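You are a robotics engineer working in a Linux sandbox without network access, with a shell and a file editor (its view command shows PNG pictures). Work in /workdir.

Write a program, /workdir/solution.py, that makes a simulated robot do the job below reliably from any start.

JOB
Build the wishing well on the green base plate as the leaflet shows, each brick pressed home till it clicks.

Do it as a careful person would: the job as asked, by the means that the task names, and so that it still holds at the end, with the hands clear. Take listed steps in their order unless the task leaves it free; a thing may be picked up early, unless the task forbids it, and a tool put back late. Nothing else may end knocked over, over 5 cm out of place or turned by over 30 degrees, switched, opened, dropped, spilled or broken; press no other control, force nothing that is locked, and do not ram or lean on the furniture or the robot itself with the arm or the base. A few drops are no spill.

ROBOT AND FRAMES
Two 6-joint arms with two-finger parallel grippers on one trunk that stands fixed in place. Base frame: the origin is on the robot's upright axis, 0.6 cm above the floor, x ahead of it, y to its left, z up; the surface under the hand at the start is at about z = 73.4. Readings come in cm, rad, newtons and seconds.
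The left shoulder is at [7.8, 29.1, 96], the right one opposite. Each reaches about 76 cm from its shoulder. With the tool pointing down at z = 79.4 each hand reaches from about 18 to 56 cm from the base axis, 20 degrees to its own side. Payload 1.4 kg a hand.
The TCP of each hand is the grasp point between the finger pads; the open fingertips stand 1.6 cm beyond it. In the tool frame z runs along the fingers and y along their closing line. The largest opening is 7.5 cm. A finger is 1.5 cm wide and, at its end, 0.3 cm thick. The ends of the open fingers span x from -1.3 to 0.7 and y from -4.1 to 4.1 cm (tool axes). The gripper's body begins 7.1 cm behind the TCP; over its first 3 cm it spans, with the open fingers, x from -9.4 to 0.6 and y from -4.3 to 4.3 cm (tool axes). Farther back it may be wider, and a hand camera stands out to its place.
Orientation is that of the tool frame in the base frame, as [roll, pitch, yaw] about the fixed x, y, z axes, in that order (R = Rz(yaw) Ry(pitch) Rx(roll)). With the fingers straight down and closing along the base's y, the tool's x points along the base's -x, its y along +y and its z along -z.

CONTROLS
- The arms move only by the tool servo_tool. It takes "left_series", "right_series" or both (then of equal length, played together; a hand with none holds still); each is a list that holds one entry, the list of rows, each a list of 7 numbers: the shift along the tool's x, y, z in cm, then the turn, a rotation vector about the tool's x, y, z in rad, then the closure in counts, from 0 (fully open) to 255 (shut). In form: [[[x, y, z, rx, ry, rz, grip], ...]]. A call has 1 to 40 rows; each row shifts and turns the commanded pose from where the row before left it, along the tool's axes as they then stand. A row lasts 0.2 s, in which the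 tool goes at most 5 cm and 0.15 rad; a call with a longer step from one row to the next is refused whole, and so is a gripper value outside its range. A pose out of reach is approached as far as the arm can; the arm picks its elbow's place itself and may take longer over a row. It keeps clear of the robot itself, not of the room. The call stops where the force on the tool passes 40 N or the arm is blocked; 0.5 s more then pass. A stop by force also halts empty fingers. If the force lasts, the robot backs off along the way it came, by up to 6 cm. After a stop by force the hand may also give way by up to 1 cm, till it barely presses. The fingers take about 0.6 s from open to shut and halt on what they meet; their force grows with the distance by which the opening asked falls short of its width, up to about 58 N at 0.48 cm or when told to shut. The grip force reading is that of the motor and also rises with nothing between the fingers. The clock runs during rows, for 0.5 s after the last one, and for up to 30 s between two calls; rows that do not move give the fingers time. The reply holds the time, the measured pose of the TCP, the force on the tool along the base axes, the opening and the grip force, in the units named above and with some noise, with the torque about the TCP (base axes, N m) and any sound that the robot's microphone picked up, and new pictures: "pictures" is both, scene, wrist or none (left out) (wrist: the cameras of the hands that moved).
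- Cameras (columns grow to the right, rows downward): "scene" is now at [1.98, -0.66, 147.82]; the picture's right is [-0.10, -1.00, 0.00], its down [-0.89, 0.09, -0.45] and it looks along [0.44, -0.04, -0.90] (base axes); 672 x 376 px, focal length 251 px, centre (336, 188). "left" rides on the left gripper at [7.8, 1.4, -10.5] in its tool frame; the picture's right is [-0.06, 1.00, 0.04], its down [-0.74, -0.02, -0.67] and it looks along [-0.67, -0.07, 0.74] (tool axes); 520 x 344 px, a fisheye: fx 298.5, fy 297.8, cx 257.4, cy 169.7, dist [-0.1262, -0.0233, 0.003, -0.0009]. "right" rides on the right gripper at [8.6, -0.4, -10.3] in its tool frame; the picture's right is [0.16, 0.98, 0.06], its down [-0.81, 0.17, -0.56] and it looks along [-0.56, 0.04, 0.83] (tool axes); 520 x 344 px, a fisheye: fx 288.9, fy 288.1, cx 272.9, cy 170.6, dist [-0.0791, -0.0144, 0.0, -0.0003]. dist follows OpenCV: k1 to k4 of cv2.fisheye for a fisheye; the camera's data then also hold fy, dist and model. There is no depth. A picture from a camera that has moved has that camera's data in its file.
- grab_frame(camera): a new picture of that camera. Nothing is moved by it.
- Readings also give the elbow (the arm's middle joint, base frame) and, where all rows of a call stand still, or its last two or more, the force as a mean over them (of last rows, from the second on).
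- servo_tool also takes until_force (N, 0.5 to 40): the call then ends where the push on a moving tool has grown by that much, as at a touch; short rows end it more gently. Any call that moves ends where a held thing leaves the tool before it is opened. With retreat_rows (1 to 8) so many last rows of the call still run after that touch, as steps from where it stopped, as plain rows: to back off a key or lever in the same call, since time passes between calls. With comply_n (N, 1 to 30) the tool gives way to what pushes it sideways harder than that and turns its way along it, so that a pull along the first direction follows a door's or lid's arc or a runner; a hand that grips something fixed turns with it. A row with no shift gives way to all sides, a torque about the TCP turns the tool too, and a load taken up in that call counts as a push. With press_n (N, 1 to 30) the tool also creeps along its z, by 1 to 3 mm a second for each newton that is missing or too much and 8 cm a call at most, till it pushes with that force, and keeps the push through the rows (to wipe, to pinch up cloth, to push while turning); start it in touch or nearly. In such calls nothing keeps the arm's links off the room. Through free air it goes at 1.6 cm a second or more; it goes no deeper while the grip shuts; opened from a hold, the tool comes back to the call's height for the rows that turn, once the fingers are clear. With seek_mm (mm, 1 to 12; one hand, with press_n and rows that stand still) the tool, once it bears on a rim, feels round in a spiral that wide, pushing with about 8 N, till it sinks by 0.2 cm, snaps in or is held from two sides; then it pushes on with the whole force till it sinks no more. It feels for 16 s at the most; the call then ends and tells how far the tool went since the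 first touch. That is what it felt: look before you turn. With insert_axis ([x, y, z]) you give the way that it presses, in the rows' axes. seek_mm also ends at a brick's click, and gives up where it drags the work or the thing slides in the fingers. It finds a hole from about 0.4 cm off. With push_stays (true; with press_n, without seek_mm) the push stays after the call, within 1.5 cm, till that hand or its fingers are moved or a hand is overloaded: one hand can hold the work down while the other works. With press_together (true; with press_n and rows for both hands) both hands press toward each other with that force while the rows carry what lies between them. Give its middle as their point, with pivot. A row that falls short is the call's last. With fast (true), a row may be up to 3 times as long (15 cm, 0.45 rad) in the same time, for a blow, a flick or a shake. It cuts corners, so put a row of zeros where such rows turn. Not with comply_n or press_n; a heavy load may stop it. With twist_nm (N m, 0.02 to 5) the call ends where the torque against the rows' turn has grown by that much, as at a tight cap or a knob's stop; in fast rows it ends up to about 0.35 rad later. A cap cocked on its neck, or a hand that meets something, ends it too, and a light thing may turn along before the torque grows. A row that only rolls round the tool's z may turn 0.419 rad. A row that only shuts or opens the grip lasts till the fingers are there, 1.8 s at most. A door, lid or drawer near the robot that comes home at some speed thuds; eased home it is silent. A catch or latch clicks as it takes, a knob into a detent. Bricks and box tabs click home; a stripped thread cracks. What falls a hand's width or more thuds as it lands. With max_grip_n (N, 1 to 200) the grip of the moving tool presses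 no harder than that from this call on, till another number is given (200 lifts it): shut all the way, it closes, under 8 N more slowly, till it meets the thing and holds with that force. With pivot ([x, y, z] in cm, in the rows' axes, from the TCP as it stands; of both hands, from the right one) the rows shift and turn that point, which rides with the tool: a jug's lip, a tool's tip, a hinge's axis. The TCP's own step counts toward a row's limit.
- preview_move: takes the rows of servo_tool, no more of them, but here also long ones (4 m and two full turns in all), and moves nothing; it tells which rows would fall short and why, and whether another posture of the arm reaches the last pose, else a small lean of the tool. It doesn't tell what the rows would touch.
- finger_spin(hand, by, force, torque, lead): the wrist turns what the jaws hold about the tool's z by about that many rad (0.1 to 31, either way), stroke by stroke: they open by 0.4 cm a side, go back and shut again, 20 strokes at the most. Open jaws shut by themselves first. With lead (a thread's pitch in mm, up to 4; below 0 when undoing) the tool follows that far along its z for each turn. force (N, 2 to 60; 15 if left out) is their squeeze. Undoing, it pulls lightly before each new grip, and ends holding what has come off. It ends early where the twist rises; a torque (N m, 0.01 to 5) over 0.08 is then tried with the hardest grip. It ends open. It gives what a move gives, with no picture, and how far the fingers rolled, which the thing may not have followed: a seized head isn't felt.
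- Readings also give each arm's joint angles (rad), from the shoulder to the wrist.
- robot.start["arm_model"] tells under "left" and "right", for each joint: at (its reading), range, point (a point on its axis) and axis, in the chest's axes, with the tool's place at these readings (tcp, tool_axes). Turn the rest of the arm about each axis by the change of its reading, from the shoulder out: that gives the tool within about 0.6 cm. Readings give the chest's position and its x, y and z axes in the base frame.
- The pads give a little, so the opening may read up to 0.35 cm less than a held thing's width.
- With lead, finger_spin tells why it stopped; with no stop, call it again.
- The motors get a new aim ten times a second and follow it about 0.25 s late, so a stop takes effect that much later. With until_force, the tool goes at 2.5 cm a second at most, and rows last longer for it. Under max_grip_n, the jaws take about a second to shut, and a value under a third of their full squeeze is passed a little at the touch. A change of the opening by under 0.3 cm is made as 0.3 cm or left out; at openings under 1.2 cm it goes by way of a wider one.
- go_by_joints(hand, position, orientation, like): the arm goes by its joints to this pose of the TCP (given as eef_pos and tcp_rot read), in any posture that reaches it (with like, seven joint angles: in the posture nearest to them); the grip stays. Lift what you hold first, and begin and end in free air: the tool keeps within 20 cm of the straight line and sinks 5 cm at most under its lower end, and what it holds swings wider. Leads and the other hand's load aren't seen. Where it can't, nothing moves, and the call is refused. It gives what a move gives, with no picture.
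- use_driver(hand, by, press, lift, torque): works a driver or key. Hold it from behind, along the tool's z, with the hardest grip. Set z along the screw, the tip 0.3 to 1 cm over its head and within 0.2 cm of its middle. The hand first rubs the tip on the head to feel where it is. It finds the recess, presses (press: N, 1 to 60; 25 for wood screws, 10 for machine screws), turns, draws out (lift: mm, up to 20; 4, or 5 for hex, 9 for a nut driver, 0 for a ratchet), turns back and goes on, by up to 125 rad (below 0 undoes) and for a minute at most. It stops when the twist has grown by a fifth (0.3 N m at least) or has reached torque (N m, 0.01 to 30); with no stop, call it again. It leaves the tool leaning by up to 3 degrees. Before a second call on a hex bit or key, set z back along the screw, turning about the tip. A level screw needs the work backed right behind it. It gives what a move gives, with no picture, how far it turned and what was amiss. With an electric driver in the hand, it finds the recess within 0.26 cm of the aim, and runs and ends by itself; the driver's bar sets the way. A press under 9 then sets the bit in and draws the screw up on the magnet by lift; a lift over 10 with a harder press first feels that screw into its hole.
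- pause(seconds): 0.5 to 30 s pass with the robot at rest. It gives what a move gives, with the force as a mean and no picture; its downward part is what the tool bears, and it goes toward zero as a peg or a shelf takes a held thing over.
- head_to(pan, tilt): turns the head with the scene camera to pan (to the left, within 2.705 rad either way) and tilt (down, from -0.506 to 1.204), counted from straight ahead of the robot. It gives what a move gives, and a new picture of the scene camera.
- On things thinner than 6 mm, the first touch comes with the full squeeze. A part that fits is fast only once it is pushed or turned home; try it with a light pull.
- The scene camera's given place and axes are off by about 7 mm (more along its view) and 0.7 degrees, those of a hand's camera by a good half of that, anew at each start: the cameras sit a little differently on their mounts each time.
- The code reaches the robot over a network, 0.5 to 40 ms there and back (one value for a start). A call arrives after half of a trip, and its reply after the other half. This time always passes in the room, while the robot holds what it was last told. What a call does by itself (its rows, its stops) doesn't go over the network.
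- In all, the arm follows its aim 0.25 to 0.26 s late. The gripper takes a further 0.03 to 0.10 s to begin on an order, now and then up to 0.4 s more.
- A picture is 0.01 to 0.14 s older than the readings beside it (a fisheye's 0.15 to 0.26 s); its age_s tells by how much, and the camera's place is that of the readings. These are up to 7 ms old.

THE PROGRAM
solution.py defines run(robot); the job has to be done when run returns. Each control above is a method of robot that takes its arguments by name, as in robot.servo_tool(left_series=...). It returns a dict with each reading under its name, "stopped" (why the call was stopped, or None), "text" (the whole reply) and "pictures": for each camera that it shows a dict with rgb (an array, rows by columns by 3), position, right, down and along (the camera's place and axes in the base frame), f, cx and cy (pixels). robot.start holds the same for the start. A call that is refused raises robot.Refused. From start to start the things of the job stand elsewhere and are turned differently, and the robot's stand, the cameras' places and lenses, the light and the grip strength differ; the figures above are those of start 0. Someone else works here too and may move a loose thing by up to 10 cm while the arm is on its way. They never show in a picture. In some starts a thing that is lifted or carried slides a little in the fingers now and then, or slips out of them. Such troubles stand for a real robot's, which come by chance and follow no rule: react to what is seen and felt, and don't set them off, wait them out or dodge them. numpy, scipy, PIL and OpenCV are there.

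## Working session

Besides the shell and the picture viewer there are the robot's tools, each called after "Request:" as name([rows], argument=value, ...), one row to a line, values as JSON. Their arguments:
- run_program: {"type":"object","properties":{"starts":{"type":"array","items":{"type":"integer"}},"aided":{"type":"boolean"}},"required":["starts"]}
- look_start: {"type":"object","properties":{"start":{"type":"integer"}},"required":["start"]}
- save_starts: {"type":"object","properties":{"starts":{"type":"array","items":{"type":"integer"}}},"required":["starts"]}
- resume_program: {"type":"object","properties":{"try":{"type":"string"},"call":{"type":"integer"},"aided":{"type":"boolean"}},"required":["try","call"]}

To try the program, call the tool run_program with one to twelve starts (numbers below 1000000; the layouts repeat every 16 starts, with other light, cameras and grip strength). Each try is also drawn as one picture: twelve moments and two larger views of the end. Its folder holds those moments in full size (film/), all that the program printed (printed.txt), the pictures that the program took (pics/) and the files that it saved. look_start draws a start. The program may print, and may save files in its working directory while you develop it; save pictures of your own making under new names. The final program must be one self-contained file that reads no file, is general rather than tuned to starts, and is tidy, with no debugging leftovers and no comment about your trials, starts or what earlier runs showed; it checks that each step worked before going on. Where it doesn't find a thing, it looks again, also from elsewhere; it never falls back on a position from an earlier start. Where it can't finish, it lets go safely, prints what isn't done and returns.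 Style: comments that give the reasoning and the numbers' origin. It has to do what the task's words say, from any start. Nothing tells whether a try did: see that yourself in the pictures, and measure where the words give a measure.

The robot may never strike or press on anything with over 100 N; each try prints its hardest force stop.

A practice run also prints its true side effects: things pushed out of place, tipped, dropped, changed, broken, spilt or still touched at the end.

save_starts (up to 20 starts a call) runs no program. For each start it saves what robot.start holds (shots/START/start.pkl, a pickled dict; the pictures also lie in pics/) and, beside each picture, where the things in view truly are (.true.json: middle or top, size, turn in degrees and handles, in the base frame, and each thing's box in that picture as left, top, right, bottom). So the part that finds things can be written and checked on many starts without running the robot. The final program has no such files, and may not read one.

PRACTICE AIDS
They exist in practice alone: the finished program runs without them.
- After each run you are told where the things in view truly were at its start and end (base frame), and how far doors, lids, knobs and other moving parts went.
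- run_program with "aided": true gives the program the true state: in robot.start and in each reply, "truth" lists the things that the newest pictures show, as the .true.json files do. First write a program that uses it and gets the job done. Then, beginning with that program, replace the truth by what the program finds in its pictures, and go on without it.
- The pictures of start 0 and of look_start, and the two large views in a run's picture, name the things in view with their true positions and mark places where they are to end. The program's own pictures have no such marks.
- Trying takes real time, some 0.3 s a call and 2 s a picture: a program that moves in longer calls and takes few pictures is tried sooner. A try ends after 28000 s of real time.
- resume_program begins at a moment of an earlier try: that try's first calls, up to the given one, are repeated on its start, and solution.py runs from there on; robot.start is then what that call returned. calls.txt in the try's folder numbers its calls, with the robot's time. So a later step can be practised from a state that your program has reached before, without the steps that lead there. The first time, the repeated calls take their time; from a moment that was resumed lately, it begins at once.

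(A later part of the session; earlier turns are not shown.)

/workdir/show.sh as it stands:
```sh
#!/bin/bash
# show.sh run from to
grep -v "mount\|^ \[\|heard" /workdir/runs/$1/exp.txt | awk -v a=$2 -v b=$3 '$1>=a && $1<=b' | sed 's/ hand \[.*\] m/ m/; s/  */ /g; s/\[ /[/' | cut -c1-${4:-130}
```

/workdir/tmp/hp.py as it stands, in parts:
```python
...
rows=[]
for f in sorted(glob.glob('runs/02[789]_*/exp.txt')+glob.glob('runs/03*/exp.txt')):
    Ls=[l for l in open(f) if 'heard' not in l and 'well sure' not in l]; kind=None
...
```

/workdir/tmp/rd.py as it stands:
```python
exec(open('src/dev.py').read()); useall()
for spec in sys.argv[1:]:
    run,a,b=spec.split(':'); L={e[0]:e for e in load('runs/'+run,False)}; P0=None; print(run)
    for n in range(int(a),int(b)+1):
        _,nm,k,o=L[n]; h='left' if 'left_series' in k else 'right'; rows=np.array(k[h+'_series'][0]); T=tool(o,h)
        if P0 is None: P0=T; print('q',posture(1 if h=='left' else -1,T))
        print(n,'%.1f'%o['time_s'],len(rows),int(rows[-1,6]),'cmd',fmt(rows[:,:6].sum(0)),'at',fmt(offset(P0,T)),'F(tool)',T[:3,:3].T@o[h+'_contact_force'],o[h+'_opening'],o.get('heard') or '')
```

```bash
cd /workdir; export OMP_NUM_THREADS=1 OPENBLAS_NUM_THREADS=1; cat tmp/pd.py; python tmp/pd.py 2>&1 | tail -40; sh show.sh 030_start164 330 520 150
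```

```text
exec(open('src/dev.py').read()); useall()
rows=[]
for run in sorted(glob.glob('runs/02[789]_*')):
    S=states(run); P=[s['plate'] for n,s in sorted(S.items()) if n>22]
    s=int(run.split('start')[1])
    tr=mktray(list(S.values())[-1])
    rows.append((s%16,s,P[0][:2,3],(P[-1]-P[0])[:2,3],round(max(norm((p-P[0])[:2,3]) for p in P),1),round(wrap(yaw_of(P[-1])-yaw_of(P[0]))/DEG),round(yaw_of(P[0])/DEG),[round(norm((P[0][:3,3]-arm_base(k))[:2]),1) for k in (1,-1)],apply(inv(tr.frame),P[0][:3,3])[:2]))
for r in sorted(rows,key=lambda r:r[:2]): print(*[np.array(x).round(1) for x in r])
0 64 [ 40.5 -11.2] [-1.2 -1.1] 1.8 0 105 [53.8 39.3] [-2.5  0.9]
1 33 [ 48.9 -16.8] [ 0.1 -0.1] 0.7 -2 -20 [63.5 44.9] [ 0.8 -1.7]
1 81 [ 48.8 -16.8] [0.6 0.5] 0.8 -2 -20 [63.4 44.8] [ 0.8 -1.9]
1 129 [ 48.5 -17.3] [ 0.5 -0.3] 1.2 -2 -20 [63.6 44.4] [ 0.9 -2. ]
2 66 [ 45.4 -14.9] [0.4 0.1] 1.2 2 5 [59.7 42.2] [-2.1  0. ]
2 130 [ 45.3 -14.8] [-0.1  0.7] 0.9 -3 5 [59.6 42.2] [-2.1  0.4]
3 67 [ 34.2 -17.5] [-1.4  0.4] 1.7 90 0 [55.3 30.9] [-3.9  2.1]
3 131 [ 32.7 -20. ] [-0.5 -1.3] 1.4 -1 89 [56.7 28.5] [-5.1 -0.8]
4 36 [ 53.2 -16.2] [-0.9 -0.2] 1.0 0 8 [66.  49.2] [-4.  -1.4]
4 84 [ 53.3 -16.1] [-1.  -1.6] 2.1 -14 8 [66.  49.3] [-4.1 -1.2]
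4 132 [ 53.3 -16.1] [0.6 0.4] 0.7 -1 8 [66.  49.3] [-4.  -1.1]
4 148 [ 53.3 -16.1] [-1.3 -0.6] 2.1 -1 8 [66.1 49.3] [-4.1 -0.6]
5 37 [ 50. -17.] [-0.8 -0.2] 1.0 2 10 [64.3 45.9] [-2.8 -1.1]
5 85 [ 50.  -16.7] [-0.9 -0.2] 1.5 2 10 [64.1 46. ] [-3.  -0.6]
5 133 [ 49.9 -16.6] [ 0.4 -0.2] 0.7 3 10 [64.1 45.9] [-3.  -1.2]
6 70 [44.9 -6.3] [-1.6  3.1] 3.7 -9 110 [53.2 45.6] [-4.  1.]
7 71 [ 45.8 -15.3] [-0.3 -0.1] 0.7 -1 21 [60.3 42.4] [-3.5  0.5]
7 135 [ 45.8 -15.4] [-0.  -0.4] 0.7 -3 21 [60.3 42.4] [-3.6 -0.1]
8 24 [40.4  4.4] [-0.1 -0.1] 0.5 1 -8 [42.9 48.6] [-3.8  2. ]
8 136 [40.4  4.4] [-0.7  0. ] 0.9 -2 -8 [42.8 48.6] [-3.9  2.1]
9 41 [ 41.5 -11.8] [ 0.1 -0.2] 0.8 -2 100 [54.8 39.9] [-4.4 -2.7]
9 137 [ 41.6 -11.9] [-1.2  0.8] 2.0 -1 100 [55. 40.] [-4.5 -2.6]
10 26 [46.3  1.4] [-0.1 -0.5] 0.7 -2 -27 [49.4 51.1] [-1.2  2.4]
10 138 [46.2  1.3] [-2.   0.8] 2.3 4 -27 [49.4 51. ] [-1.3  2.4]
11 75 [41.7  2.5] [-2.4  1.2] 3.1 -2 17 [45.  48.3] [-3.2  0. ]
12 76 [37.9 -7.5] [-0.5 -0.1] 0.7 0 114 [49.2 39. ] [-1.1  1. ]
13 77 [ 40.1 -19.5] [ 0.2 -0.5] 0.6 0 -5 [60.1 35.7] [-6.1 -0.4]
14 62 [ 51.1 -16.6] [-0.2  0.4] 0.9 1 -8 [64.9 47.1] [-5.6  1.1]
14 78 [ 51.1 -16.4] [-0.7 -0.5] 1.1 4 -8 [64.7 47.1] [-5.6  1.1]
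14 142 [ 51.2 -16.4] [-0.2 -0.6] 0.9 2 -8 [64.7 47.2] [-5.5  1. ]
15 31 [39.1  4. ] [-0.  -0.1] 0.7 0 15 [42.1 47.5] [-5.4 -0.7]
15 143 [39.1  4. ] [0.1 0.1] 0.8 2 15 [42.1 47.5] [-5.2 -0.6]
334 press 36 [] [-6.3 -4.1 -17.3]
339 check [0.2 -0.0 0.3|-0.6 -0.3 -0.1] rawz 1.0 m0.62 []
347 press 36 ['click'] [-5.7 -3.4 -14.1]
352 check [0.2 0.1 0.0| 0.7 -0.1 -0.1] rawz 1.3 m0.62 ['click']
352 STEP 4 grey 2x2 brick t=765 cost 1.6 [50.34 -45.56 74.95]
354 hover [('grey 2x2 brick', 0.63, 0, array([0.6, -0.5, -0.2])), ('brown 2x6 plate', 0.58, 1, array([-1.6, 12.1, -0.9]))]
354 grasp right 10 0 cost 1.6 seat
356 refine [-0.4 -0.1 -0.0|-0.3 -0.1 -0.3] 0.62
360 down 1.04 F 0.7 False
361 refine [0.2 0.6 -0.1| 0.2 0.4 0.3] 0.63
364 shut [1.4 0.0 1.1|-0.0 0.4 -0.0] 3.07
366 load [-0.4 -0.1 -0.3|-0.0 -0.2 0.2] m0.54
368 miss [-4.7 1.0 41.7|-0.6 0.1 -0.8] m0.66
370 miss [0.6 2.5 27.4| 0.3 0.3 0.2] m0.66
375 miss [1.7 0.5 19.4|-0.2 -0.0 0.1] m0.62
375 rests [1.9 0.5 19.2]
379 slide 0 1.7 [-6.3 17.5 -8.7]
384 miss [0.4 1.7 4.2|-0.4 -0.3 -0.4] m0.41
384 rests [0.4 1.7 4.2]
387 slide 0 1.2 [-0.9 -4.3 -0.7]
389 miss [-0.5 0.2 3.8| 0.3 0.2 -0.2] m0.43
389 rests [-0.1 0.2 3.3]
391 press 16 ['click'] [-1.5 1.6 -6. ]
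396 check [-0.1 0.0 0.3|-0.0 -0.6 0.1] rawz 0.5 m0.41 ['click']
405 raked [-1.53 -0.45 0. ] [-0. -0.03 -0.52] [-0.68 -0.08 0.02]
408 relocate 1.04 [-0.18 -0.36 -0.05]
418 raked [-1.54 -0.45 0. ] [-0.02 -0.11 -0.05] [-0.69 -0.25 0.07]
421 relocate 1.02 [0.22 -0.28 -0.04]
421 STEP 4 grey 2x2 brick t=849 cost 6.0 [51.11 4.59 75.03]
423 hover [('grey 2x2 brick', 0.67, 1, array([0. , -0. , 0.1])), ('purple slope', 0.61, 1, array([ 9. , -3.7, -0.1])), ('pink round brick', 0.6, 1, ar
423 grasp right 25 0 cost 6.0 seat
425 refine [0.0 -1.4 0.2| 0.0 -0.1 -0.1] 0.60
428 down 1.01 F 0.0 False
429 refine [0.0 -0.2 0.2| 0.1 0.3 0.0] 0.62
433 shut [0.5 -0.0 -0.3| 0.0 0.1 -0.0] 3.07
435 load [0.3 -0.0 -0.4| 0.1 0.4 0.2] m0.68
437 miss [0.4 -1.8 41.7| 0.1 1.1 -0.5] m0.68
439 miss [-1.0 -2.3 23.2| 0.4 0.5 0.1] m0.68
446 miss [-0.4 -9.0 4.8|-0.6 -0.3 0.0] m0.29
446 rests [0.5 -9. 4.2]
448 miss [-0.6 -2.0 11.6| 0.0 -0.2 -0.2] m0.48
453 miss [-0.2 -5.6 4.7|-1.1 0.1 0.2] m0.24
453 rests [0.6 -5.6 4.2]
455 slide 0 0.8 [-1.7 8.2 -1.2]
457 miss [-11.7 0.1 1.2| 0.6 -0.8 -0.8] m0.37 SLID
457 rests [-11.7 0.1 1.2]
459 well sure 0.96 jump 0.9
459 miss [-0.1 -2.3 13.7|-0.3 1.3 -0.5] m0.50 SLID
466 miss [-0.2 -3.6 4.6|-0.0 0.1 0.3] m0.25
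466 rests [0.5 -3.6 4.2]
468 slide 0 0.8 [-0.5 6.8 -1.9]
470 miss [-13.1 0.2 1.5| 0.8 -0.8 -1.8] m0.31 SLID
470 rests [-13.1 0.2 1.5]
472 well sure 0.95 jump 1.2
472 miss [-13.0 0.3 2.5| 3.9 -0.4 -3.8] m0.29
475 well sure 0.96 jump 1.1
475 miss [-12.7 0.0 4.3|-4.4 0.2 -3.1] m0.20
475 rests [-12.7 0. 4.3]
477 miss [-12.2 1.8 0.8|-1.2 -3.9 7.2] m0.21 SLID
480 miss [-7.8 2.8 -2.2| 1.1 -10.0 5.2] m0.12 SLID
480 rests [-7.8 2.8 -2.2]
482 miss [-19.1 3.9 -2.0| 2.2 3.6 11.2] m0.17 SLID
485 well sure 0.67 jump 0.8
485 TROUBLE the base plate is not where it was
489 relocate 0.77 [-1.74 0.78 0.09]
491 relocate 1.01 [-1.86 1.17 -0.18]
498 set down [-2.8 0.9 -10.0| 0.1 0.5 -0.1]
501 STEP 4 grey 2x2 brick t=955 cost 1.5 [54.16 -42.13 73.94]
503 hover [('grey 2x2 brick', 0.68, 0, array([2.2, 0.7, 0.8]))]
503 grasp right 15 0 cost 1.6 seat
505 refine [0.6 -0.2 -0.1|-0.4 -0.1 0.0] 0.71
509 down 1.00 F 1.1 False
510 refine [-0.2 0.1 0.3| 0.2 -0.1 -0.1] 0.64
515 shut [0.2 -0.0 0.7| 0.0 -0.1 0.0] 3.07
517 load [-0.6 -0.1 -0.4| 0.2 0.2 0.2] m0.63
519 miss [-5.4 3.4 40.3| 1.2 0.5 -0.0] m0.69
```

```bash
cd /workdir; cat src/pa_choose.py
```

```text
# --------------------------------------------------------------------------------------
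# Which hand takes a brick, how, and by which way it gets to its seat
# --------------------------------------------------------------------------------------

# How high the fingertips hold a brick over its underside: the grey ones so that the fingers
# clear the tile, the flat ones as high as still gives a hold.
HOLD = {TILE: 0.3, BEAM: 0.15, SLOPE: 0.35, LONG: 0.95, GREY: 0.95}
USUAL_HOLD = 0.7
RELAY_HOLD = {TILE: 0.12, BEAM: 0.15, SLOPE: 0.15}  # a slope may be taken by its low edge
STEEPEST = 38  # degrees of tilt; beyond it the gripper's body or the camera meets the table
LOOSE = 4.2  # the opening that lets go of a brick: half a centimetre a side
RELAY_COST = 4.0  # of setting a brick down on the way, against the costs of awkward poses

# T is the tool's pose in the brick's frame. With a skew, the fingers come that much askew and
# turn the brick as they close, which gains reach.
Grasp = namedtuple("Grasp", "arm T tilt skew")
# The grasp, and either the seat on the base plate or a pose in the tray to set the brick down at.
Move = namedtuple("Move", "cost brick grasp seat spot")
NO_MOVE = Move(np.inf, None, None, None, None)


def tip_corners(T):
    return apply(T, [[FINGER_FRONT, 0, TIP_Z], [FINGER_BACK, 0, TIP_Z]])


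def grasp_pose(kind, yaw, tilt, hold):
    """The pads' middle comes over the brick's middle (a slope's lies toward its high end)."""
    middle = -0.4 * np.cos(yaw) ** 2 * (kind is SLOPE), 0, 0
    T = pose(rot_z(yaw) @ rot_y(-tilt * DEG) @ DOWN, middle) @ shift(0.2, 0, 0.5 - TIP_Z)
    return raised(T, hold - tip_corners(T)[:, 2].min())


@cache
def grasps(arms, kind, to_seat):
    """The ways to hold an upright brick. For a relay it may be held less well than to seat it."""
    count = 16 if kind.form == "round" else 2 if kind.period > 2 else 4
    tilts, skews, hold = range(-10, 30, 5), [0], HOLD.get(kind, USUAL_HOLD)
    if not to_seat:
        tilts, hold = (-25, -10, 0, 10, 20, 25, 30), RELAY_HOLD.get(kind, USUAL_HOLD)
        skews = [0] if kind.form == "round" else [0, -12, 12, -24, 24]
        count = 4 if kind is SLOPE else count
    return [Grasp(arm, grasp_pose(kind, turn * 2 * np.pi / count, tilt, hold), tilt, skew)
            for arm, turn, tilt, skew in product(arms, range(count), tilts, skews)]


def righting_grasps(arms, brick):
    """The ways to hold a toppled brick, so that tilting the hand turns it toward upright."""
    kind = brick.kind
    count = 16 if kind.form == "round" else 2 if kind.long else 4
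    for turn, tilt in product(range(count), range(-175, 180, 5)):
        R = rot_z(turn * 2 * np.pi / count) @ rot_y(-tilt * DEG) @ DOWN
        T = brick.pose @ pose(R, 0.4 * kind.height * UP) @ shift(0.2, 0, 0.5 - TIP_Z)
        if T[2, 2] < -0.7 and abs(T[2, 1]) < 0.5:
            T = raised(T, max(brick.bottom + 0.15 - tip_corners(T)[:, 2].min(), 0))
            yield from (Grasp(arm, inv(brick.pose) @ T, tilt, 0) for arm in arms)


def leaning(kind, grasp):
    """How a brick leans as it is set down with this grasp; it falls the rest of the way."""
    excess = grasp.tilt - np.clip(grasp.tilt, -STEEPEST, STEEPEST)
    return resting(kind, rot(grasp.T[:3, 1] * excess * DEG), np.zeros(3), 0)


def approach(brick, grasp):
    """The tool's pose for taking the brick."""
    return brick.pose @ pose(rot_z(grasp.skew * DEG)) @ grasp.T


class Planner:
    """Rates poses of the hands; a cost of 1 is a slight awkwardness."""

    def __init__(self, site):
        self.site, self.body = site, Obstacles(ROBOT_BOXES)
        self.balls = {arm: hand_balls(arm, LOOSE) for arm in site.arms}
        # The tool's poses at which something went wrong. Each is entered before it is tried,
        # and taken out again if all goes well.
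        self.failures = []

    def forgive_seats(self):
        """What went wrong in seating one brick says nothing about the next one."""
        self.failures = [T for T in self.failures if not self.site.on_plate(T[:3, 3])]

    def cost(self, arm, T, obstacles, bound=np.inf, strain=1):
        spare = min(arm.leeway(T), arm.leeway(raised(T, 4)))
        if spare < 0:
            return np.inf
        *_, lean, roll = angles = arm.angles(T)
        cost = strain * (max(0.4 - spare, 0) / 0.22) ** 2 + lean ** 2 + 0.15 * roll ** 2
        cost += sum(3 for other in self.failures if np.abs(other - T).max(0) @ [2, 2, 2, 0.2] < 2)
        if cost >= bound:
            return np.inf
        balls = self.balls[arm]
        lowest = (apply(T, balls[:, :3])[:, 2] - balls[:, 3])[balls[:, 3] > 0].min()
        gap = min(obstacles.gap(T, balls), lowest - self.site.plate[2, 3])
        if gap < -0.15:
            return np.inf
        # The robot may stop a gripper that, going by the readings, comes within 1.2 cm of its body.
        gap = min(gap, self.body.gap(tool_pose(arm.side, angles), balls[1:]) - 1.2)
        return cost + (max(0.7 - gap, 0) / 0.35) ** 2

    def pick_cost(self, brick, grasp, obstacles, bound=np.inf):
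        T = approach(brick, grasp)
        ideal = 10 if brick.kind.height > 1 else 0  # at 10 degrees a push puts no load on the wrist
        cost = ((grasp.tilt - ideal) / 16) ** 2 + (grasp.skew / 10) ** 2 + (T[2, 1] / 0.15) ** 2
        return np.inf if cost >= bound else cost + self.cost(grasp.arm, T, obstacles, bound - cost)

    def endings(self, kind, seats, bricks=()):
        """(cost, grasp, seat) for each grasp with which a seat can be filled, the best first."""
        obstacles, found = self.site.obstacles(*bricks), []
        turns = [pose(rot_z(turn)) for turn in np.arange(0, 6.2, kind.period)]
        seats = [seat @ turn for seat in seats for turn in turns]
        for grasp in grasps(self.site.arms, kind, True):
            # An arm near the end of its range presses askew and drags the base plate.
            costs = [self.cost(grasp.arm, self.site.plate @ seat @ grasp.T, obstacles, strain=2)
                     for seat in seats]
            if min(costs) < np.inf:
                found.append((min(costs), grasp, seats[np.argmin(costs)]))
        return ranked(found)

    def direct(self, brick, endings, obstacles, bound=np.inf):
        """The best way straight to a seat, if it costs less than the bound."""
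        move = NO_MOVE
        for cost, grasp, seat in endings:
            if cost < bound:
                cost += self.pick_cost(brick, grasp, obstacles, bound - cost)
            if cost < bound:
                move, bound = Move(cost, brick, grasp, seat, None), cost
        return move

    def set_downs(self, kind, arm, T, obstacles):
        """(cost, the brick's pose) for free places to set down a brick, held with the tool at T."""
        tray, balls = self.site.tray, brick_balls(kind)
        hx, hy = tray.half
        rows, columns = np.arange(3.5 - hx - tray.strip, hx - 3, 2), np.arange(4 - hy, hy - 3, 3)
        for x, y in product(rows, columns):
            spot = apply(tray.frame, [x, y, 0])
            spot[2] = tray.ground(spot)
            if (norm(spot - arm_base(arm.side)) > 65
                    or obstacles.gap(pose(p=spot), np.zeros((1, 4))) < 3):
                continue
            for roll in np.linspace(-1.6, 1.6, 9):
                B = pose(rot_z(bearing(arm, spot) + roll - yaw_of(T[:3, :3] @ DOWN)), spot)
                cost = self.cost(arm, B @ T, obstacles)
                if cost < np.inf:
                    room = min(obstacles.gap(B, balls), tray.from_edge(apply(B, kind.hull)) - 0.5)
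                    if room > 1:
                        yield cost + 3 * max(2.2 - room, 0) ** 2, B

    def picks(self, arms, brick, obstacles, bound=np.inf):
        """(cost, grasp) for the ways to take a brick up at all, the best first."""
        toppled = tilt_of(brick.pose) > 20 * DEG
        ways = righting_grasps(arms, brick) if toppled else grasps(arms, brick.kind, False)
        found = [(self.pick_cost(brick, grasp, obstacles, bound), grasp) for grasp in ways]
        return ranked(entry for entry in found if entry[0] < bound)

    def relay(self, arms, brick, endings, bound):
        """The best way by a free spot, from which a hand can take the brick to its seat."""
        move, obstacles = NO_MOVE, self.site.obstacles(brick)
        for first, grasp in self.picks(arms, brick, obstacles, bound - RELAY_COST)[:2]:
            lean = leaning(brick.kind, grasp)
            spots = self.set_downs(brick.kind, grasp.arm, lean @ grasp.T, obstacles)
            ways = [(RELAY_COST + first + second + norm(B[:3, 3] - brick.middle) / 40, B)
                    for second, B in spots]
            for cost, B in ranked(ways):
                onward = self.direct(Brick(brick.kind, B), endings, obstacles, bound - cost).cost
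                # If no spot leads straight on, the brick goes to where both hands get at it.
                cost += min(onward, 30 + abs(B[1, 3]) / 5)
                if cost < bound:
                    move, bound = Move(cost, brick, grasp, None, B @ lean), cost
        return move

    def choose(self, bricks, seats, arm=None):
        """The best next move for any of these bricks of one kind (and for this arm)."""
        endings = self.endings(bricks[0].kind, seats, bricks)
        if not endings:
            raise Trouble("no hand gets at the seat")
        arms = (arm,) if arm else self.site.arms
        own = [ending for ending in endings if ending[1].arm in arms]
        move = cheapest(self.direct(brick, own, self.site.obstacles(brick)) for brick in bricks)
        for brick in bricks:
            if move.cost > RELAY_COST + endings[0][0] + 1:
                move = cheapest([move, self.relay(arms, brick, endings, move.cost)])
        return move

    def touch(self, point, obstacles):
        """The arm, if any, and its tool's pose for putting the fingertips on a point. Turned
        sideways and reaching out, the hand gets about 8 cm farther than in a grasp."""
        touches = [(np.inf, None, None)]
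        for arm, roll, pitch in product(self.site.arms, (0, -1, 1, -1.6, 1.6), range(0, 55, 5)):
            R = rot_z(bearing(arm, point)) @ rot_y(-pitch * DEG) @ rot_z(roll) @ DOWN
            T = pose(R, point) @ shift(0, 0, -TIP_Z)
            touches.append((self.cost(arm, T, obstacles) + (pitch / 25) ** 2, arm, T))
        return cheapest(touches)[1:]

    def rake(self, brick):
        """For a brick too far off or too hemmed in to be grasped: the arm, the tool's pose with
        the fingertips on top of it, and the way to draw it."""
        obstacles, balls = self.site.obstacles(brick), brick_balls(brick.kind, brick.pose)
        tray, top = self.site.tray, np.r_[brick.middle[:2], balls[:, 2].max()]
        ways = [(np.inf, None)]
        arm, T = self.touch(top, obstacles)
        for heading in np.arange(12) * 30 * DEG if arm else ():
            for length in range(2, 13, 2):
                way = rot_z(heading) @ [length, 0, 0]
                crowd = max(0.8 - obstacles.gap(shift(*way), balls), 0)
                if crowd > 1 or tray.inset(top + way) < min(tray.inset(top), -5):
                    break
                drawn = Brick(brick.kind, shift(*way) @ brick.pose)
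                picks = self.picks((arm,), drawn, obstacles, 8)
                onward = picks[0][0] if picks else norm(top + way - arm_base(arm.side)) / 2
                ways.append((onward + length / 4 + 2 * crowd, way))
        way = cheapest(ways)[1]
        if way is None:
            self.site.stock.remove(brick)  # a new look may show it better
            raise Trouble(f"no hand gets at the {brick.kind.name}")
        return arm, T, way

    def eased_by(self, way, bricks, seats):
        """Whether the seats are out of reach, or much less awkward with the base plate shifted."""
        site, costs = self.site, []
        for site.plate in (shift(*way) @ site.plate, site.plate):
            endings = self.endings(bricks[0].kind, seats, bricks)
            costs.append(endings[0][0] if endings else np.inf)
        return costs[0] + 2 <= costs[1]

    def face_plate(self):
        """The bare plate has no front. This chooses the one that suits the arms better."""
        site, totals = self.site, []
        plates = [site.plate, site.plate @ pose(rot_z(np.pi / 2))]
        for site.plate in plates:
            totals.append(0)
            for _, kind, seat in LEAFLET:
                if kind in (LONG, GREY, BEAM, SLOPE):
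                    endings = self.endings(kind, [seat])
                    costs = [min((cost + ((grasp.tilt - 10) / 16) ** 2 for cost, grasp, _ in endings
                                  if grasp.arm is arm), default=100) for arm in site.arms]
                    totals[-1] += min(costs) + min(max(costs), min(costs) + RELAY_COST)
                site.well.append((kind, seat, len(site.well)))
            del site.well[1:]
        site.plate = plates[np.argmin(totals)]
        log("facing", np.round(totals))
```

```bash
cd /workdir; export OMP_NUM_THREADS=1 OPENBLAS_NUM_THREADS=1; cat tmp/ov.py; python tmp/ov.py 030_start164:439,446,453,457,459,466,470,472; python tmp/rd.py 030_start164:438:460
```

```text
import sys
exec(open('src/dev.py').read()); useall()
K={k.name:k for k in globals().values() if isinstance(k,Kind)}
ims=[]; cacheL={}
for spec in sys.argv[1:]:
    run,ns=spec.split(':'); run=glob.glob('runs/'+run)[0]
    L={e[0]:e for e in load(run,False)}; S=states(run); keys=sorted(S)
    for n in map(int,ns.split(',')):
        st=S[n]; nx=S[keys[min(keys.index(n)+1,len(keys)-1)]]
        v=mkview(L[n][3],st); C=inv(v.camera)
        parts=list(v.hand[:4])+[(K[k],C@nx['plate']@T,i) for i,(k,T) in enumerate(st['well'])]+[(K[k],C@T,100+i) for i,(k,T) in enumerate(st['stock']) if (C@T)[2,3]>5]
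        if st['load'] and nx['load']: parts.append((K[nx['load'][0]],inv(st['mount'])@nx['load'][1],'l'))
        c=v.lens.project(apply(inv(st['mount']),[0.5,0,1.8])).astype(int); lo=np.clip(c-[100,90],0,[320,164])
        ims.append(overlay(v,parts,(*lo,*(lo+[200,180])),Z=2))
mont(ims,min(3,len(ims)))
030_start164
q [0.21 1.27 0.29 1.54 0.48 1.5 ]
438 874.9 2 255 cmd [ 6.8 -3.1 10.6| 0.1 -1.1 -0.3] at [ 0.0  0.0  0.0| 0.0  0.0  0.0] F(tool) [ 0.45 -7.02  1.89] 3.07 
439 875.6 1 255 cmd [ 0.0  0.0  0.0| 0.0  0.0  0.0] at [ 0.1  0.2  0.3|-0.0  0.0  0.1] F(tool) [-0.05  2.69  0.55] 3.07 
440 876.7 1 255 cmd [ 0.4 -1.5  3.2| 0.8 -0.5  0.1] at [ 1.2 -0.4  4.4| 0.4 -0.6  0.1] F(tool) [ 0.56  2.12 -0.45] 3.07 
441 877.6 2 255 cmd [ 3.9  2.3 10.2|-0.7  0.4 -0.2] at [ 2.3 -0.0 11.3| 0.3 -0.5 -0.1] F(tool) [ 0.43  7.08 -0.83] 3.07 
442 878.4 1 255 cmd [ 4.8 -0.2  4.8| 0.1 -0.2  0.2] at [ 5.6 -1.7 13.7| 0.4 -0.5 -0.2] F(tool) [ 0.42  3.01 -0.41] 3.07 
443 879.1 1 255 cmd [-0.5 -1.9  0.6| 0.6 -0.0 -0.0] at [ 8.0 -1.5 19.4| 0.7 -0.5 -0.1] F(tool) [-0.11 -0.74  0.42] 3.07 
444 879.8 1 255 cmd [ 4.2  2.1  6.8|-0.6 -0.0  0.0] at [ 9.0 -2.0 20.7| 0.8 -0.6 -0.1] F(tool) [-0.32  2.19 -0.35] 3.07 
445 880.7 2 255 cmd [ 2.7  3.5  4.0|-0.7  0.7  0.5] at [ 8.5 -2.0 21.1| 0.9 -0.6 -0.2] F(tool) [-2.22 -4.01 -3.22] 3.07 
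446 881.4 1 255 cmd [ 0.0  0.0  0.0| 0.0  0.0  0.0] at [ 8.8 -1.7 21.2| 0.8 -0.6 -0.1] F(tool) [-2.2  -0.9  -2.66] 3.07 
447 883.2 3 255 cmd [-11.9 -0.5 -16.2| 1.0 -0.5 -0.5] at [ 5.1  4.0 13.3| 0.4 -0.6  0.0] F(tool) [-0.17 -7.84  0.7 ] 3.07 
448 883.9 1 255 cmd [ 0.0  0.0  0.0| 0.0  0.0  0.0] at [ 4.7  4.9 14.5| 0.2 -0.6  0.0] F(tool) [-0.47 -2.72  0.41] 3.07 
449 885.4 2 255 cmd [ 3.0  0.1  9.8|-0.3  0.1 -0.5] at [ 5.6  4.0 18.7| 0.5 -0.6 -0.4] F(tool) [0.56 0.88 0.25] 3.07 
450 886.3 1 255 cmd [ 2.4  0.2  3.4| 0.0  0.0  0.3] at [ 7.1  1.8 21.0| 0.8 -0.5 -0.4] F(tool) [ 0.47 -6.78 -0.6 ] 3.07 
451 887.0 1 255 cmd [ 2.5  1.6  4.5|-0.3  0.0 -0.2] at [ 6.9  2.2 22.0| 0.9 -0.5 -0.6] F(tool) [-1.33 -4.39 -3.67] 3.07 
452 887.7 1 255 cmd [ 2.5  3.4  0.4|-0.4  0.5  0.5] at [ 7.0  2.5 21.7| 1.1 -0.3 -0.7] F(tool) [-1.49 -3.74 -3.14] 3.07 
453 888.4 1 255 cmd [ 0.0  0.0  0.0| 0.0  0.0  0.0] at [ 7.2  2.7 21.8| 1.1 -0.3 -0.7] F(tool) [-1.81 -2.4  -2.46] 3.07 
454 890.4 4 255 cmd [ 1.7  8.9  0.2|-1.4  0.3  1.1] at [ 8.8  5.6 21.3| 0.6 -0.4 -0.4] F(tool) [-0.79 -4.24 -2.63] 3.07 
455 891.4 2 255 cmd [ 0.8  3.3  0.7|-0.7  0.1  0.5] at [ 9.4 10.0 22.0|-0.3 -0.2  0.3] F(tool) [ 0.37 -2.14 -0.63] 3.07 
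456 892.2 1 255 cmd [-0.2 -5.0 -1.1| 1.0 -0.1 -0.8] at [ 8.1  9.3 22.5|-0.3 -0.1  0.0] F(tool) [-0.41 -6.71 -1.87] 3.07 
457 892.9 1 255 cmd [ 0.0  0.0  0.0| 0.0  0.0  0.0] at [ 9.5  9.2 22.5|-0.2 -0.2  0.1] F(tool) [-1.18 -4.16 -2.28] 3.07 
458 894.9 3 255 cmd [-22.3 -8.7 -10.7| 1.6 -0.1 -1.9] at [-4.4  7.1 18.6|-0.1  0.5 -0.6] F(tool) [ 0.74  6.54 -0.94] 3.07 
459 895.6 1 255 cmd [ 0.0  0.0  0.0| 0.0  0.0  0.0] at [-5.1  5.8 17.3| 0.1  0.4 -0.8] F(tool) [-0.01  1.84 -0.26] 3.07 
460 897.3 1 255 cmd [ 5.2 -1.4  3.8|-0.6 -1.5 -0.2] at [-1.7  3.7 20.1|-0.0 -0.7 -1.2] F(tool) [-1.21  4.77  0.08] 3.07 
```

View /workdir/tmp/m.png

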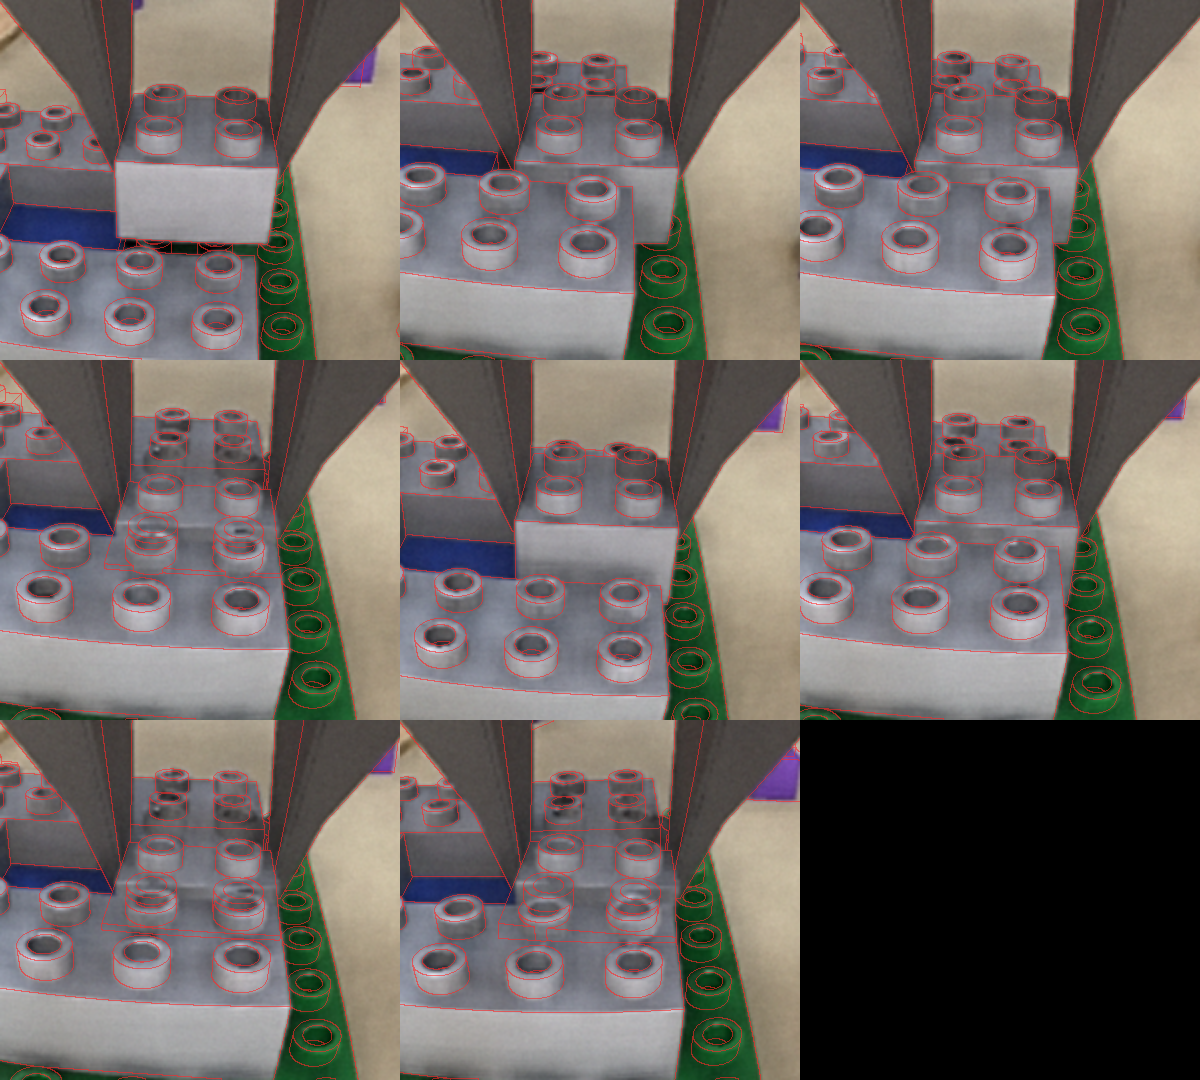

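```bash
cd /workdir; sed -n 95,367p src/p3_vision.py; grep -n "def right_row" -A28 src/p7_find.py; cat tmp/t2.py
```

```text
    return [(solid, T @ local, name) for solid, local, name in parts]


def alone(kind):
    return [(kind, np.eye(4), "loose")]


def edge_field(image):
    """Edges as vectors at twice their angle, which is blind to the sign of the contrast."""
    gx = cv2.Sobel(image, cv2.CV_32F, 1, 0, scale=1 / 8).reshape(*image.shape[:2], -1)
    gy = cv2.Sobel(image, cv2.CV_32F, 0, 1, scale=1 / 8).reshape(gx.shape)
    return np.stack([(gx * gx - gy * gy).sum(-1), 2 * (gx * gy).sum(-1)], -1)


def edge_distance(mask):
    """Each pixel's distance from the edge of a mask, below zero inside."""
    mask = np.uint8(mask)
    distance = (cv2.distanceTransform(1 - mask, cv2.DIST_L2, 5)
                - cv2.distanceTransform(mask, cv2.DIST_L2, 5))
    return cv2.GaussianBlur(np.clip(distance, -200, 200), (0, 0), 1)


def camera_pose(picture):
    axes = np.array([picture[k] for k in ("right", "down", "along")], float).T
    return pose(Rotation.from_matrix(axes).as_matrix(), picture["position"])


class View:
    """One picture, with the means to find and to fit shapes in it.

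    hand holds the parts of the gripper that stand in the picture, in the camera's frame.
    A search heeds only the edges that lie where focus is 1."""

    def __init__(self, picture, lens, camera, hand=(), focus=1):
        self.lens, self.rgb = lens, np.asarray(picture["rgb"])
        self.camera, self.hand, self.focus = camera, list(hand), focus
        self.images, self.fields = {}, {}

    def narrowed(self, parts=(), focus=1):
        """This view, with these parts (in the camera's frame) left out as the hand is."""
        return View({"rgb": self.rgb}, self.lens, self.camera, self.hand + list(parts), focus)

    def cover(self, parts):
        """1 for the pixels that these parts (in the camera's frame) take up."""
        drawn = Drawing(self.lens, 2, (0, 0, *np.array(self.lens.size) // 2), parts)
        return cv2.resize(np.uint8(drawn.part >= 0), self.lens.size)

    @cached_property
    def free(self):
        """1 for the pixels that show the room, 0 for the hand and a fisheye's black corners."""
        black = cv2.morphologyEx(np.uint8(self.rgb.max(2) < 8), cv2.MORPH_OPEN, np.ones((7, 7)))
        return np.float32(cv2.dilate(black | self.cover(self.hand), np.ones((5, 5))) == 0)

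    @cached_property
    def balanced(self):
        """The picture without its colour cast. The fingers are nearly grey: next to a white
        brick they have 7 % more red."""
        fingers = cv2.erode(self.cover(self.hand[:len(FINGERS)]), np.ones((13, 13)))
        cast = self.rgb[fingers > 0].mean(0) / (1.07, 1, 1)
        return self.rgb * np.float32(cast.mean() / cast)

    def shows(self, kind, T):
        """The share of a brick at T (camera's frame) that is in the picture and not hidden."""
        pixels = outline(self.lens, kind, T)
        return ndimage.map_coordinates(self.free, pixels.T[::-1], order=0).mean()

    def sample(self, image, points):
        """The values of an image of this view at points in the camera's frame."""
        pixels = self.lens.project(points)
        return ndimage.map_coordinates(image, pixels.T[::-1], order=1, mode="nearest")

    def image(self, step):
        if step not in self.images:
            image = np.float32(self.rgb) @ OPPONENT.T
            if step > 1:
                image = cv2.resize(image, None, fx=1 / step, fy=1 / step,
                                   interpolation=cv2.INTER_AREA)
            self.images[step] = cv2.GaussianBlur(image, (0, 0), 0.5 if step == 1 else 0.95)
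        return self.images[step]

    def window(self, parts, step, margin):
        pixels = np.concatenate([outline(self.lens, solid, T) for solid, T, _ in parts]) / step
        size = np.array(self.lens.size) // step
        return (np.clip(pixels.min(0) - margin, 0, size).astype(int),
                np.clip(pixels.max(0) + margin, 0, size).astype(int))

    def compare(self, parts, T, others, step):
        """How well the parts at pose T explain the picture, and the way to a better pose.

        Gloss and shadows leave no colour to rely on, so in each small patch every face gets
        the colour (with a gradient) that fits best. What is left over tells how the edges
        should move. Returns the gain over a blank patch, summed, and the normal equations
        for a step of T in its own axes."""
        low, high = self.window(moved(T, parts), step, 3)
        cells = (np.array(self.lens.size) // step - 2 * RIM) // PATCH
        low = np.clip((low - RIM) // PATCH, 0, cells) * PATCH
        high = np.clip(-(-(high - RIM) // PATCH), 0, cells) * PATCH + 2 * RIM
        if (high - low <= 2 * RIM).any():
            return 0.0, np.zeros((6, 6)), np.zeros(6)
        drawn = Drawing(self.lens, step, (*low, *high), moved(T, parts) + others)
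        region = np.s_[low[1]:high[1], low[0]:high[0]]
        ours = (drawn.part >= 0) & (drawn.part < len(parts))
        side = PATCH + 2 * RIM

        def tiles(array):
            windows = np.lib.stride_tricks.sliding_window_view(array, (side, side), (0, 1))
            return windows[::PATCH, ::PATCH]

        core = np.s_[..., RIM:-RIM, RIM:-RIM]
        used = tiles(ours)[core].sum((2, 3)) > 8
        count = int(used.sum())
        if count == 0:
            return 0.0, np.zeros((6, 6)), np.zeros(6)

        # Each face in a patch gives three terms: a colour and its change in two directions.
        label = tiles(drawn.label)[used]
        patch = np.arange(count)[:, None, None]
        total = int(label.max()) + 1
        area = np.bincount((patch * total + label).ravel(), minlength=count * total)
        area = area.reshape(count, total)
        rank = np.minimum(np.argsort(np.argsort(-area, 1), 1), 9)[patch, label]
        ramp = np.float32(np.mgrid[:side, :side] / side - 0.5)
        shade = tiles(drawn.shade)[used]
        shade = np.where(np.isnan(shade), ramp, shade)
        faces = int(rank.max()) + 1
        sharp = np.zeros((count, 3, faces, side, side), np.float32)
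        rows, cols = np.ogrid[:side, :side]
        for term, value in enumerate((1, shade[:, 0], shade[:, 1])):
            sharp[patch, term, rank, rows, cols] = value

        def blurred(array, down=SMOOTH, across=SMOOTH):
            half = (array.reshape(-1, array.shape[-1]) @ across.T)
            return (down @ half.reshape(-1, array.shape[-2], PATCH)).reshape(count, -1, PATCH ** 2)

        terms = blurred(sharp)
        seen = tiles(self.image(step)[region])[used][core].reshape(count, 3, -1)
        seen = seen - seen.mean(2, keepdims=True)
        ridge = np.diag(np.repeat(np.float32([0.02, 0.3, 0.3]), faces))
        colours = np.linalg.solve(terms @ terms.swapaxes(1, 2) + ridge,
                                  terms @ seen.swapaxes(1, 2)).swapaxes(1, 2)
        rest = seen - colours @ terms
        spread = (rest ** 2).mean(2) + GRAIN ** 2
        blank = ramp[core].reshape(2, -1) - ramp[core].mean()
        blank_rest = seen - seen @ blank.T @ blank / (blank[0] ** 2).sum()
        gain = np.log(((blank_rest ** 2).mean(2) + GRAIN ** 2) / spread).sum()
        gain -= 0.1 * ((area > 3).sum() - count)  # what any further face gains by chance

        # An edge moves with the nearer of its two sides.
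        depth = np.where(ours, drawn.depth, np.float32(1))
        point = (drawn.rays * depth[..., None] - np.float32(T[:3, 3])) @ np.float32(T[:3, :3])
        slide = self.lens.table(step)[1][region] * (ours / depth)[..., None, None]
        slide = (slide.reshape(-1, 3) @ np.float32(T[:3, :3])).reshape(slide.shape)
        flow = np.concatenate([slide, np.cross(point[:, :, None], slide)], -1)
        flow_x, flow_y = flow[:, :, 0].copy(), flow[:, :, 1].copy()
        np.copyto(flow_x[:, :-1], flow[:, 1:, 0],
                  where=(drawn.depth[:, 1:] < drawn.depth[:, :-1])[..., None])
        np.copyto(flow_y[:-1], flow[1:, :, 1],
                  where=(drawn.depth[1:] < drawn.depth[:-1])[..., None])
        painted = (colours @ sharp.reshape(count, 3 * faces, -1)).reshape(count, 3, 1, side, side)
        change = -blurred(np.diff(painted, axis=4) * tiles(flow_x)[used][:, None, :, :, :-1],
                          across=SMOOTH_BETWEEN)
        change -= blurred(np.diff(painted, axis=3) * tiles(flow_y)[used][:, None, :, :-1],
                          down=SMOOTH_BETWEEN)

        # Pixels and patches that stay unexplained (glints, foreign edges) count for less.
        weight = 1 / (1 + (rest ** 2 / spread[..., None]).sum(1, keepdims=True) / 12)
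        both = np.concatenate([change, rest], 1)
        weighted = terms * weight
        both -= np.linalg.solve(weighted @ terms.swapaxes(1, 2) + ridge,
                                weighted @ both.swapaxes(1, 2)).swapaxes(1, 2) @ terms
        change, rest = both[:, :18].reshape(count, 3, 6, -1), both[:, 18:, :, None]
        # Some 25 neighbouring pixels share one error, for the blur.
        weighted = change * (weight[:, None] / (25 * spread[..., None, None]))
        return (float(gain), np.float64((weighted @ change.swapaxes(2, 3)).sum((0, 1))),
                np.float64((weighted @ rest).sum((0, 1))[:, 0]))

    def fit(self, parts, T, prior, others=(), steps=(2, 1), rounds=7):
        """Refines T. prior(T) gives what else is known, as errors in standard deviations.

        Returns the pose and its gain."""
        gain = 0.0
        size = max(np.abs(apply(local, solid.corners)).max() for solid, local, _ in parts)
        for step in steps:
            for _ in range(rounds):
                gain, H, g = self.compare(parts, T, list(others), step)
                error = prior(T)
                J = np.array([(prior(T @ nudge(d * 1e-4)) - error) / 1e-4 for d in np.eye(6)])
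                move = np.linalg.solve(H + J @ J.T + 1e-3 * np.eye(6), g - J @ error)
                T = T @ nudge(move)
                if norm(move[:3]) + size * norm(move[3:]) < 0.012 * step ** 2:
                    break
        return T, gain

    def fit_outline(self, parts, T, mask, prior, others):
        """Pulls the parts' free outline onto the edge of a mask, also from far off."""
        distance = edge_distance(mask)
        for reach in (12, 4, 1.5):  # pixels; points farther from the edge hardly count
            points = self.outline_points(parts, T, others)
            if len(points) < 12:
                break

            def errors(move):
                gap = self.sample(distance, apply(T @ nudge(move), points)) / reach
                soft = np.sign(gap) * np.sqrt(np.log1p(gap ** 2) * 60 / len(points))
                return np.r_[soft, prior(T @ nudge(move))]

            # The solver scales its trial steps by the start value, so that must not be zero.
            T = T @ nudge(least_squares(lambda x: errors(x - 1), np.ones(6), diff_step=1e-3,
                                        x_scale=[1, 1, 1, 0.1, 0.1, 0.1], method="lm",
                                        max_nfev=100, xtol=1e-3).x - 1)
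        return T

    def outline_share(self, parts, T, mask, others):
        """The share of the parts' free outline that lies on the edge of a mask."""
        gaps = self.sample(edge_distance(mask), apply(T, self.outline_points(parts, T, others)))
        return (np.sum(np.abs(gaps) < 3) + 5) / (len(gaps) + 10)  # a few points tell little

    def outline_points(self, parts, T, others):
        """Points of the parts that border on the background, in the parts' own frame."""
        low, high = self.window(moved(T, parts), 2, 3)
        if (high - low < 4).any():
            return np.zeros((0, 3))
        drawn = Drawing(self.lens, 2, (*low, *high), moved(T, parts) + list(others))
        edge = ((drawn.part >= 0) & ndimage.binary_dilation(drawn.part < 0)
                & ~ndimage.binary_dilation(drawn.part >= len(parts), iterations=3))
        return apply(inv(T), drawn.rays[edge] * drawn.depth[edge, None])

    def edges(self, step):
        """The picture's edges; all from about 5 grey levels a pixel on count alike."""
        if step not in self.fields:
            field = edge_field(self.image(step) if step > 1 else
                               cv2.GaussianBlur(self.image(1), (0, 0), 0.8))
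            free = cv2.resize(self.free * self.focus, field.shape[1::-1],
                              interpolation=cv2.INTER_AREA)
            self.fields[step] = field * (free / (np.linalg.norm(field, axis=-1) + 20))[..., None]
        return self.fields[step]

    def search(self, parts, T, reach, others=()):
        """Slides the edges of the parts at T over the picture, by up to reach (cm).

        Returns the best match (1 with all edges in place) and the pose that has it."""
        distance, parts = norm(T[:3, 3]), moved(T, parts)
        step = 1 if distance > 24 and reach < 3 and len(parts) == 1 else 2
        low, high = self.window(parts, step, 3)
        if (high - low < 8).any():
            return 0.0, T
        drawn = Drawing(self.lens, step, (*low, *high), parts + list(others))
        hidden, face = drawn.part >= len(parts), (drawn.label - 1) % FACES
        if np.count_nonzero(drawn.label[~hidden]) < 30:
            return 0.0, T
        # A stud's rim looks like the top, and its bore is all dark.
        label = drawn.label - 9 * (face == 9) - (face == 11)
        masks = np.float32(label[..., None] == np.unique(label))
        lines = edge_field(cv2.GaussianBlur(masks, (0, 0), 0.9))
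        lines[cv2.dilate(np.uint8(hidden), np.ones((7, 7))) > 0] = 0
        length = np.linalg.norm(lines, axis=-1, keepdims=True) + 1e-9
        template = lines - length * lines.sum((0, 1)) / length.sum()  # blind to parallel lines
        template /= (template * lines / length).sum() + 1e-6
        r = int(reach / distance * self.lens.focal[0] / step) + 1
        field = cv2.copyMakeBorder(self.edges(step), r, r, r, r, cv2.BORDER_CONSTANT)
        match = cv2.matchTemplate(field[low[1]:high[1] + 2 * r, low[0]:high[0] + 2 * r],
                                  template, cv2.TM_CCORR)
        row, col = np.unravel_index(match.argmax(), match.shape)
        middle = (low + high) / 2 * step
        before, after = self.lens.rays([middle, middle + np.array([col - r, row - r]) * step])
        return float(match[row, col]), pose(rot(np.cross(before, after))) @ T


def near_to(T, spread, R=np.eye(3)):
    """A prior: the pose is T, give or take spread (six numbers, in the axes in which T has R)."""
    return lambda other: (offset(T, other).reshape(2, 3) @ R.T).ravel() / spread


75:def right_row(view, kind, T, others=()):
76-    """A long brick's studs also match when they are a row off. So those poses compete with the
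77-    fitted one, T (camera's frame); a wrong one scores about half as much as the right one."""
78-    if not kind.long:
79-        return T
80-    rivals = []
81-    for rows in (0, -1, 1):
82-        start = T @ shift(rows * PITCH, 0, 0)
83-        prior = near_to(start, [0.3, 0.3, 0.2, 0.02, 0.02, 0.05])
84-        other, gain = view.fit(alone(kind), start, prior, view.hand + list(others))
85-        score = gain * view.search(alone(kind), other, 0, view.hand)[0]
86-        rivals.append((score, other) if rows else (1.15 * score, T))
87-    return best(rivals)[1]
88-
89-
90-def colour_of(view, shape, T):
91-    """Brightness against the surroundings, hue (degrees) and chroma of a shape at T.
92-
93-    Glare only ever whitens, so the darker and the more colourful pixels are the ones to go by."""
94-    parts = moved(T, alone(shape))
95-    low, high = view.window(parts, 1, 12)
96-    region = np.s_[low[1]:high[1], low[0]:high[0]]
97-    body = np.uint8(Drawing(view.lens, 1, (*low, *high), parts).label > 0)
98-    inside = cv2.erode(body, np.ones((3, 3))) * view.free[region] > 0
99-    around = (1 - cv2.dilate(body, np.ones((7, 7)))) * view.free[region] > 0
100-    if min(inside.sum(), around.sum()) < 50:
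101-        return np.full(3, np.nan)
102-    tone, ground = (np.log(view.balanced[region][zone] + 12) @ OPPONENT.T
103-                    for zone in (inside, around))
exec(open('src/dev.py').read()); useall()
def site_at(run,n):
    B=snap(run,0); S=B.site; st=states('runs/'+run)[n]; K={k.name:k for k in globals().values() if isinstance(k,Kind)}
    S.plate=st['plate']; S.well=[(K[k],T,i) for i,(k,T) in enumerate(st['well'])]; S.stock=[Brick(K[k],T) for k,T in st['stock']]; S.astray=None
    return B,S,st
if __name__=='__main__':
  ims=[]
  for spec in sys.argv[1:]:
    run,ns,kind=spec.split(':'); L={e[0]:e for e in load('runs/'+run,False)}
    for n in map(int,ns.split(',')):
        B,S,st=site_at(run,n); v=mkview(L[n][3],st); S.astray=globals()[kind]; t=time.time()
        found=[b for b in S.scan(v) if b.kind is S.astray]
        print(n,'%.1fs'%(time.time()-t),[(b.middle.round(1),'m%.2f'%b.match,round(tilt_of(b.pose)/DEG),round(b.score)) for b in found],[t['centre'] for t in L[n][3].get('truth',[]) if kind_of(t['name']) is S.astray])
        ims.append(overlay(v,[(b.kind,inv(v.camera)@b.pose,i) for i,b in enumerate(found)],(60,0,460,260),Z=2))
  mont(ims,2,0.75)
```

```bash
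cd /workdir; grep -H "SLID" runs/02[789]_*/exp.txt runs/030_*/exp.txt | sed 's#runs/##; s#/exp.txt##' | cut -c1-150
```

```text
027_start36:743   load [-4.6 -0.2 -2.4| 0.2  0.1  0.3] m0.73 SLID
027_start36:855   load [-3.3 -0.1 -4.1|-0.1 -1.1  0.2] m0.59 SLID
027_start37:647   load [-2.2  0.1 -5.4|-0.9  0.7 -0.7] m0.53 SLID
028_start75:445    miss [ 0.9 -3.1 -1.5|-3.7 -3.5 -0.3] hand [-0.8 -0.3  5.0|-1.7 -4.5  0.8] m0.36 SLID
028_start76:455    miss [ 0.9  4.2 11.5|14.2 -0.4  1.9] hand [ 1.0 -0.2 -3.6|-0.9 14.2 -1.6] m0.31 SLID
028_start76:457    miss [ 0.9 -0.5  5.0|-13.0  0.7 -2.2] hand [-1.0  0.2  2.3| 1.4 -14.0  2.0] m0.44 SLID
028_start76:459    miss [ 1.2  4.7 10.4|13.4 -0.7  3.5] hand [ 0.7 -0.4 -2.6|-1.6 13.4 -2.6] m0.34 SLID
028_start76:461    miss [-0.9 -6.3  7.1|-13.5  0.7 -2.9] hand [-1.9  0.4  2.9| 1.2 -13.7  2.6] m0.37 SLID
028_start76:463    miss [ 1.1  5.0 11.4|13.4 -1.0  3.6] hand [ 1.3 -0.6 -3.4|-1.8 13.7 -2.9] m0.34 SLID
029_start148: 52   load [-2.9 -0.1  0.1| 0.2 -0.7  0.5] m0.76 SLID
030_start153:770    miss [-0.7  0.3  5.5|-0.1 -23.4 -0.3] hand [ 5.7 -0.1  2.2| 0.3 -23.2 -0.4] m0.58 SLID
030_start153:897    miss [ 0.4  0.1  3.1|-0.4  0.1 -0.8] hand [-0.0 -0.0 -0.0| 0.2  0.3  0.0] m0.47 SLID
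030_start164:457    miss [-11.7  0.1  1.2| 0.6 -0.8 -0.8] hand [11.6  0.0 -3.4| 0.2 -1.0  1.0] m0.37 SLID
030_start164:459    miss [-0.1 -2.3 13.7|-0.3  1.3 -0.5] hand [-11.4  0.1  3.5|-0.1  1.1 -0.9] m0.50 SLID
030_start164:470    miss [-13.1  0.2  1.5| 0.8 -0.8 -1.8] hand [12.3 -0.0 -4.2| 0.8 -1.0  2.0] m0.31 SLID
030_start164:477    miss [-12.2  1.8  0.8|-1.2 -3.9  7.2] hand [ 1.9 -3.7  2.3|-1.1 -3.3 -9.9] m0.21 SLID
030_start164:480    miss [-7.8  2.8 -2.2| 1.1 -10.0  5.2] hand [-1.0 -0.8  2.6|-0.2 -9.9  0.2] m0.12 SLID
030_start164:482    miss [-19.1  3.9 -2.0| 2.2  3.6 11.2] hand [ 7.0 -3.2  1.6|-0.5  4.0 -5.0] m0.17 SLID
```

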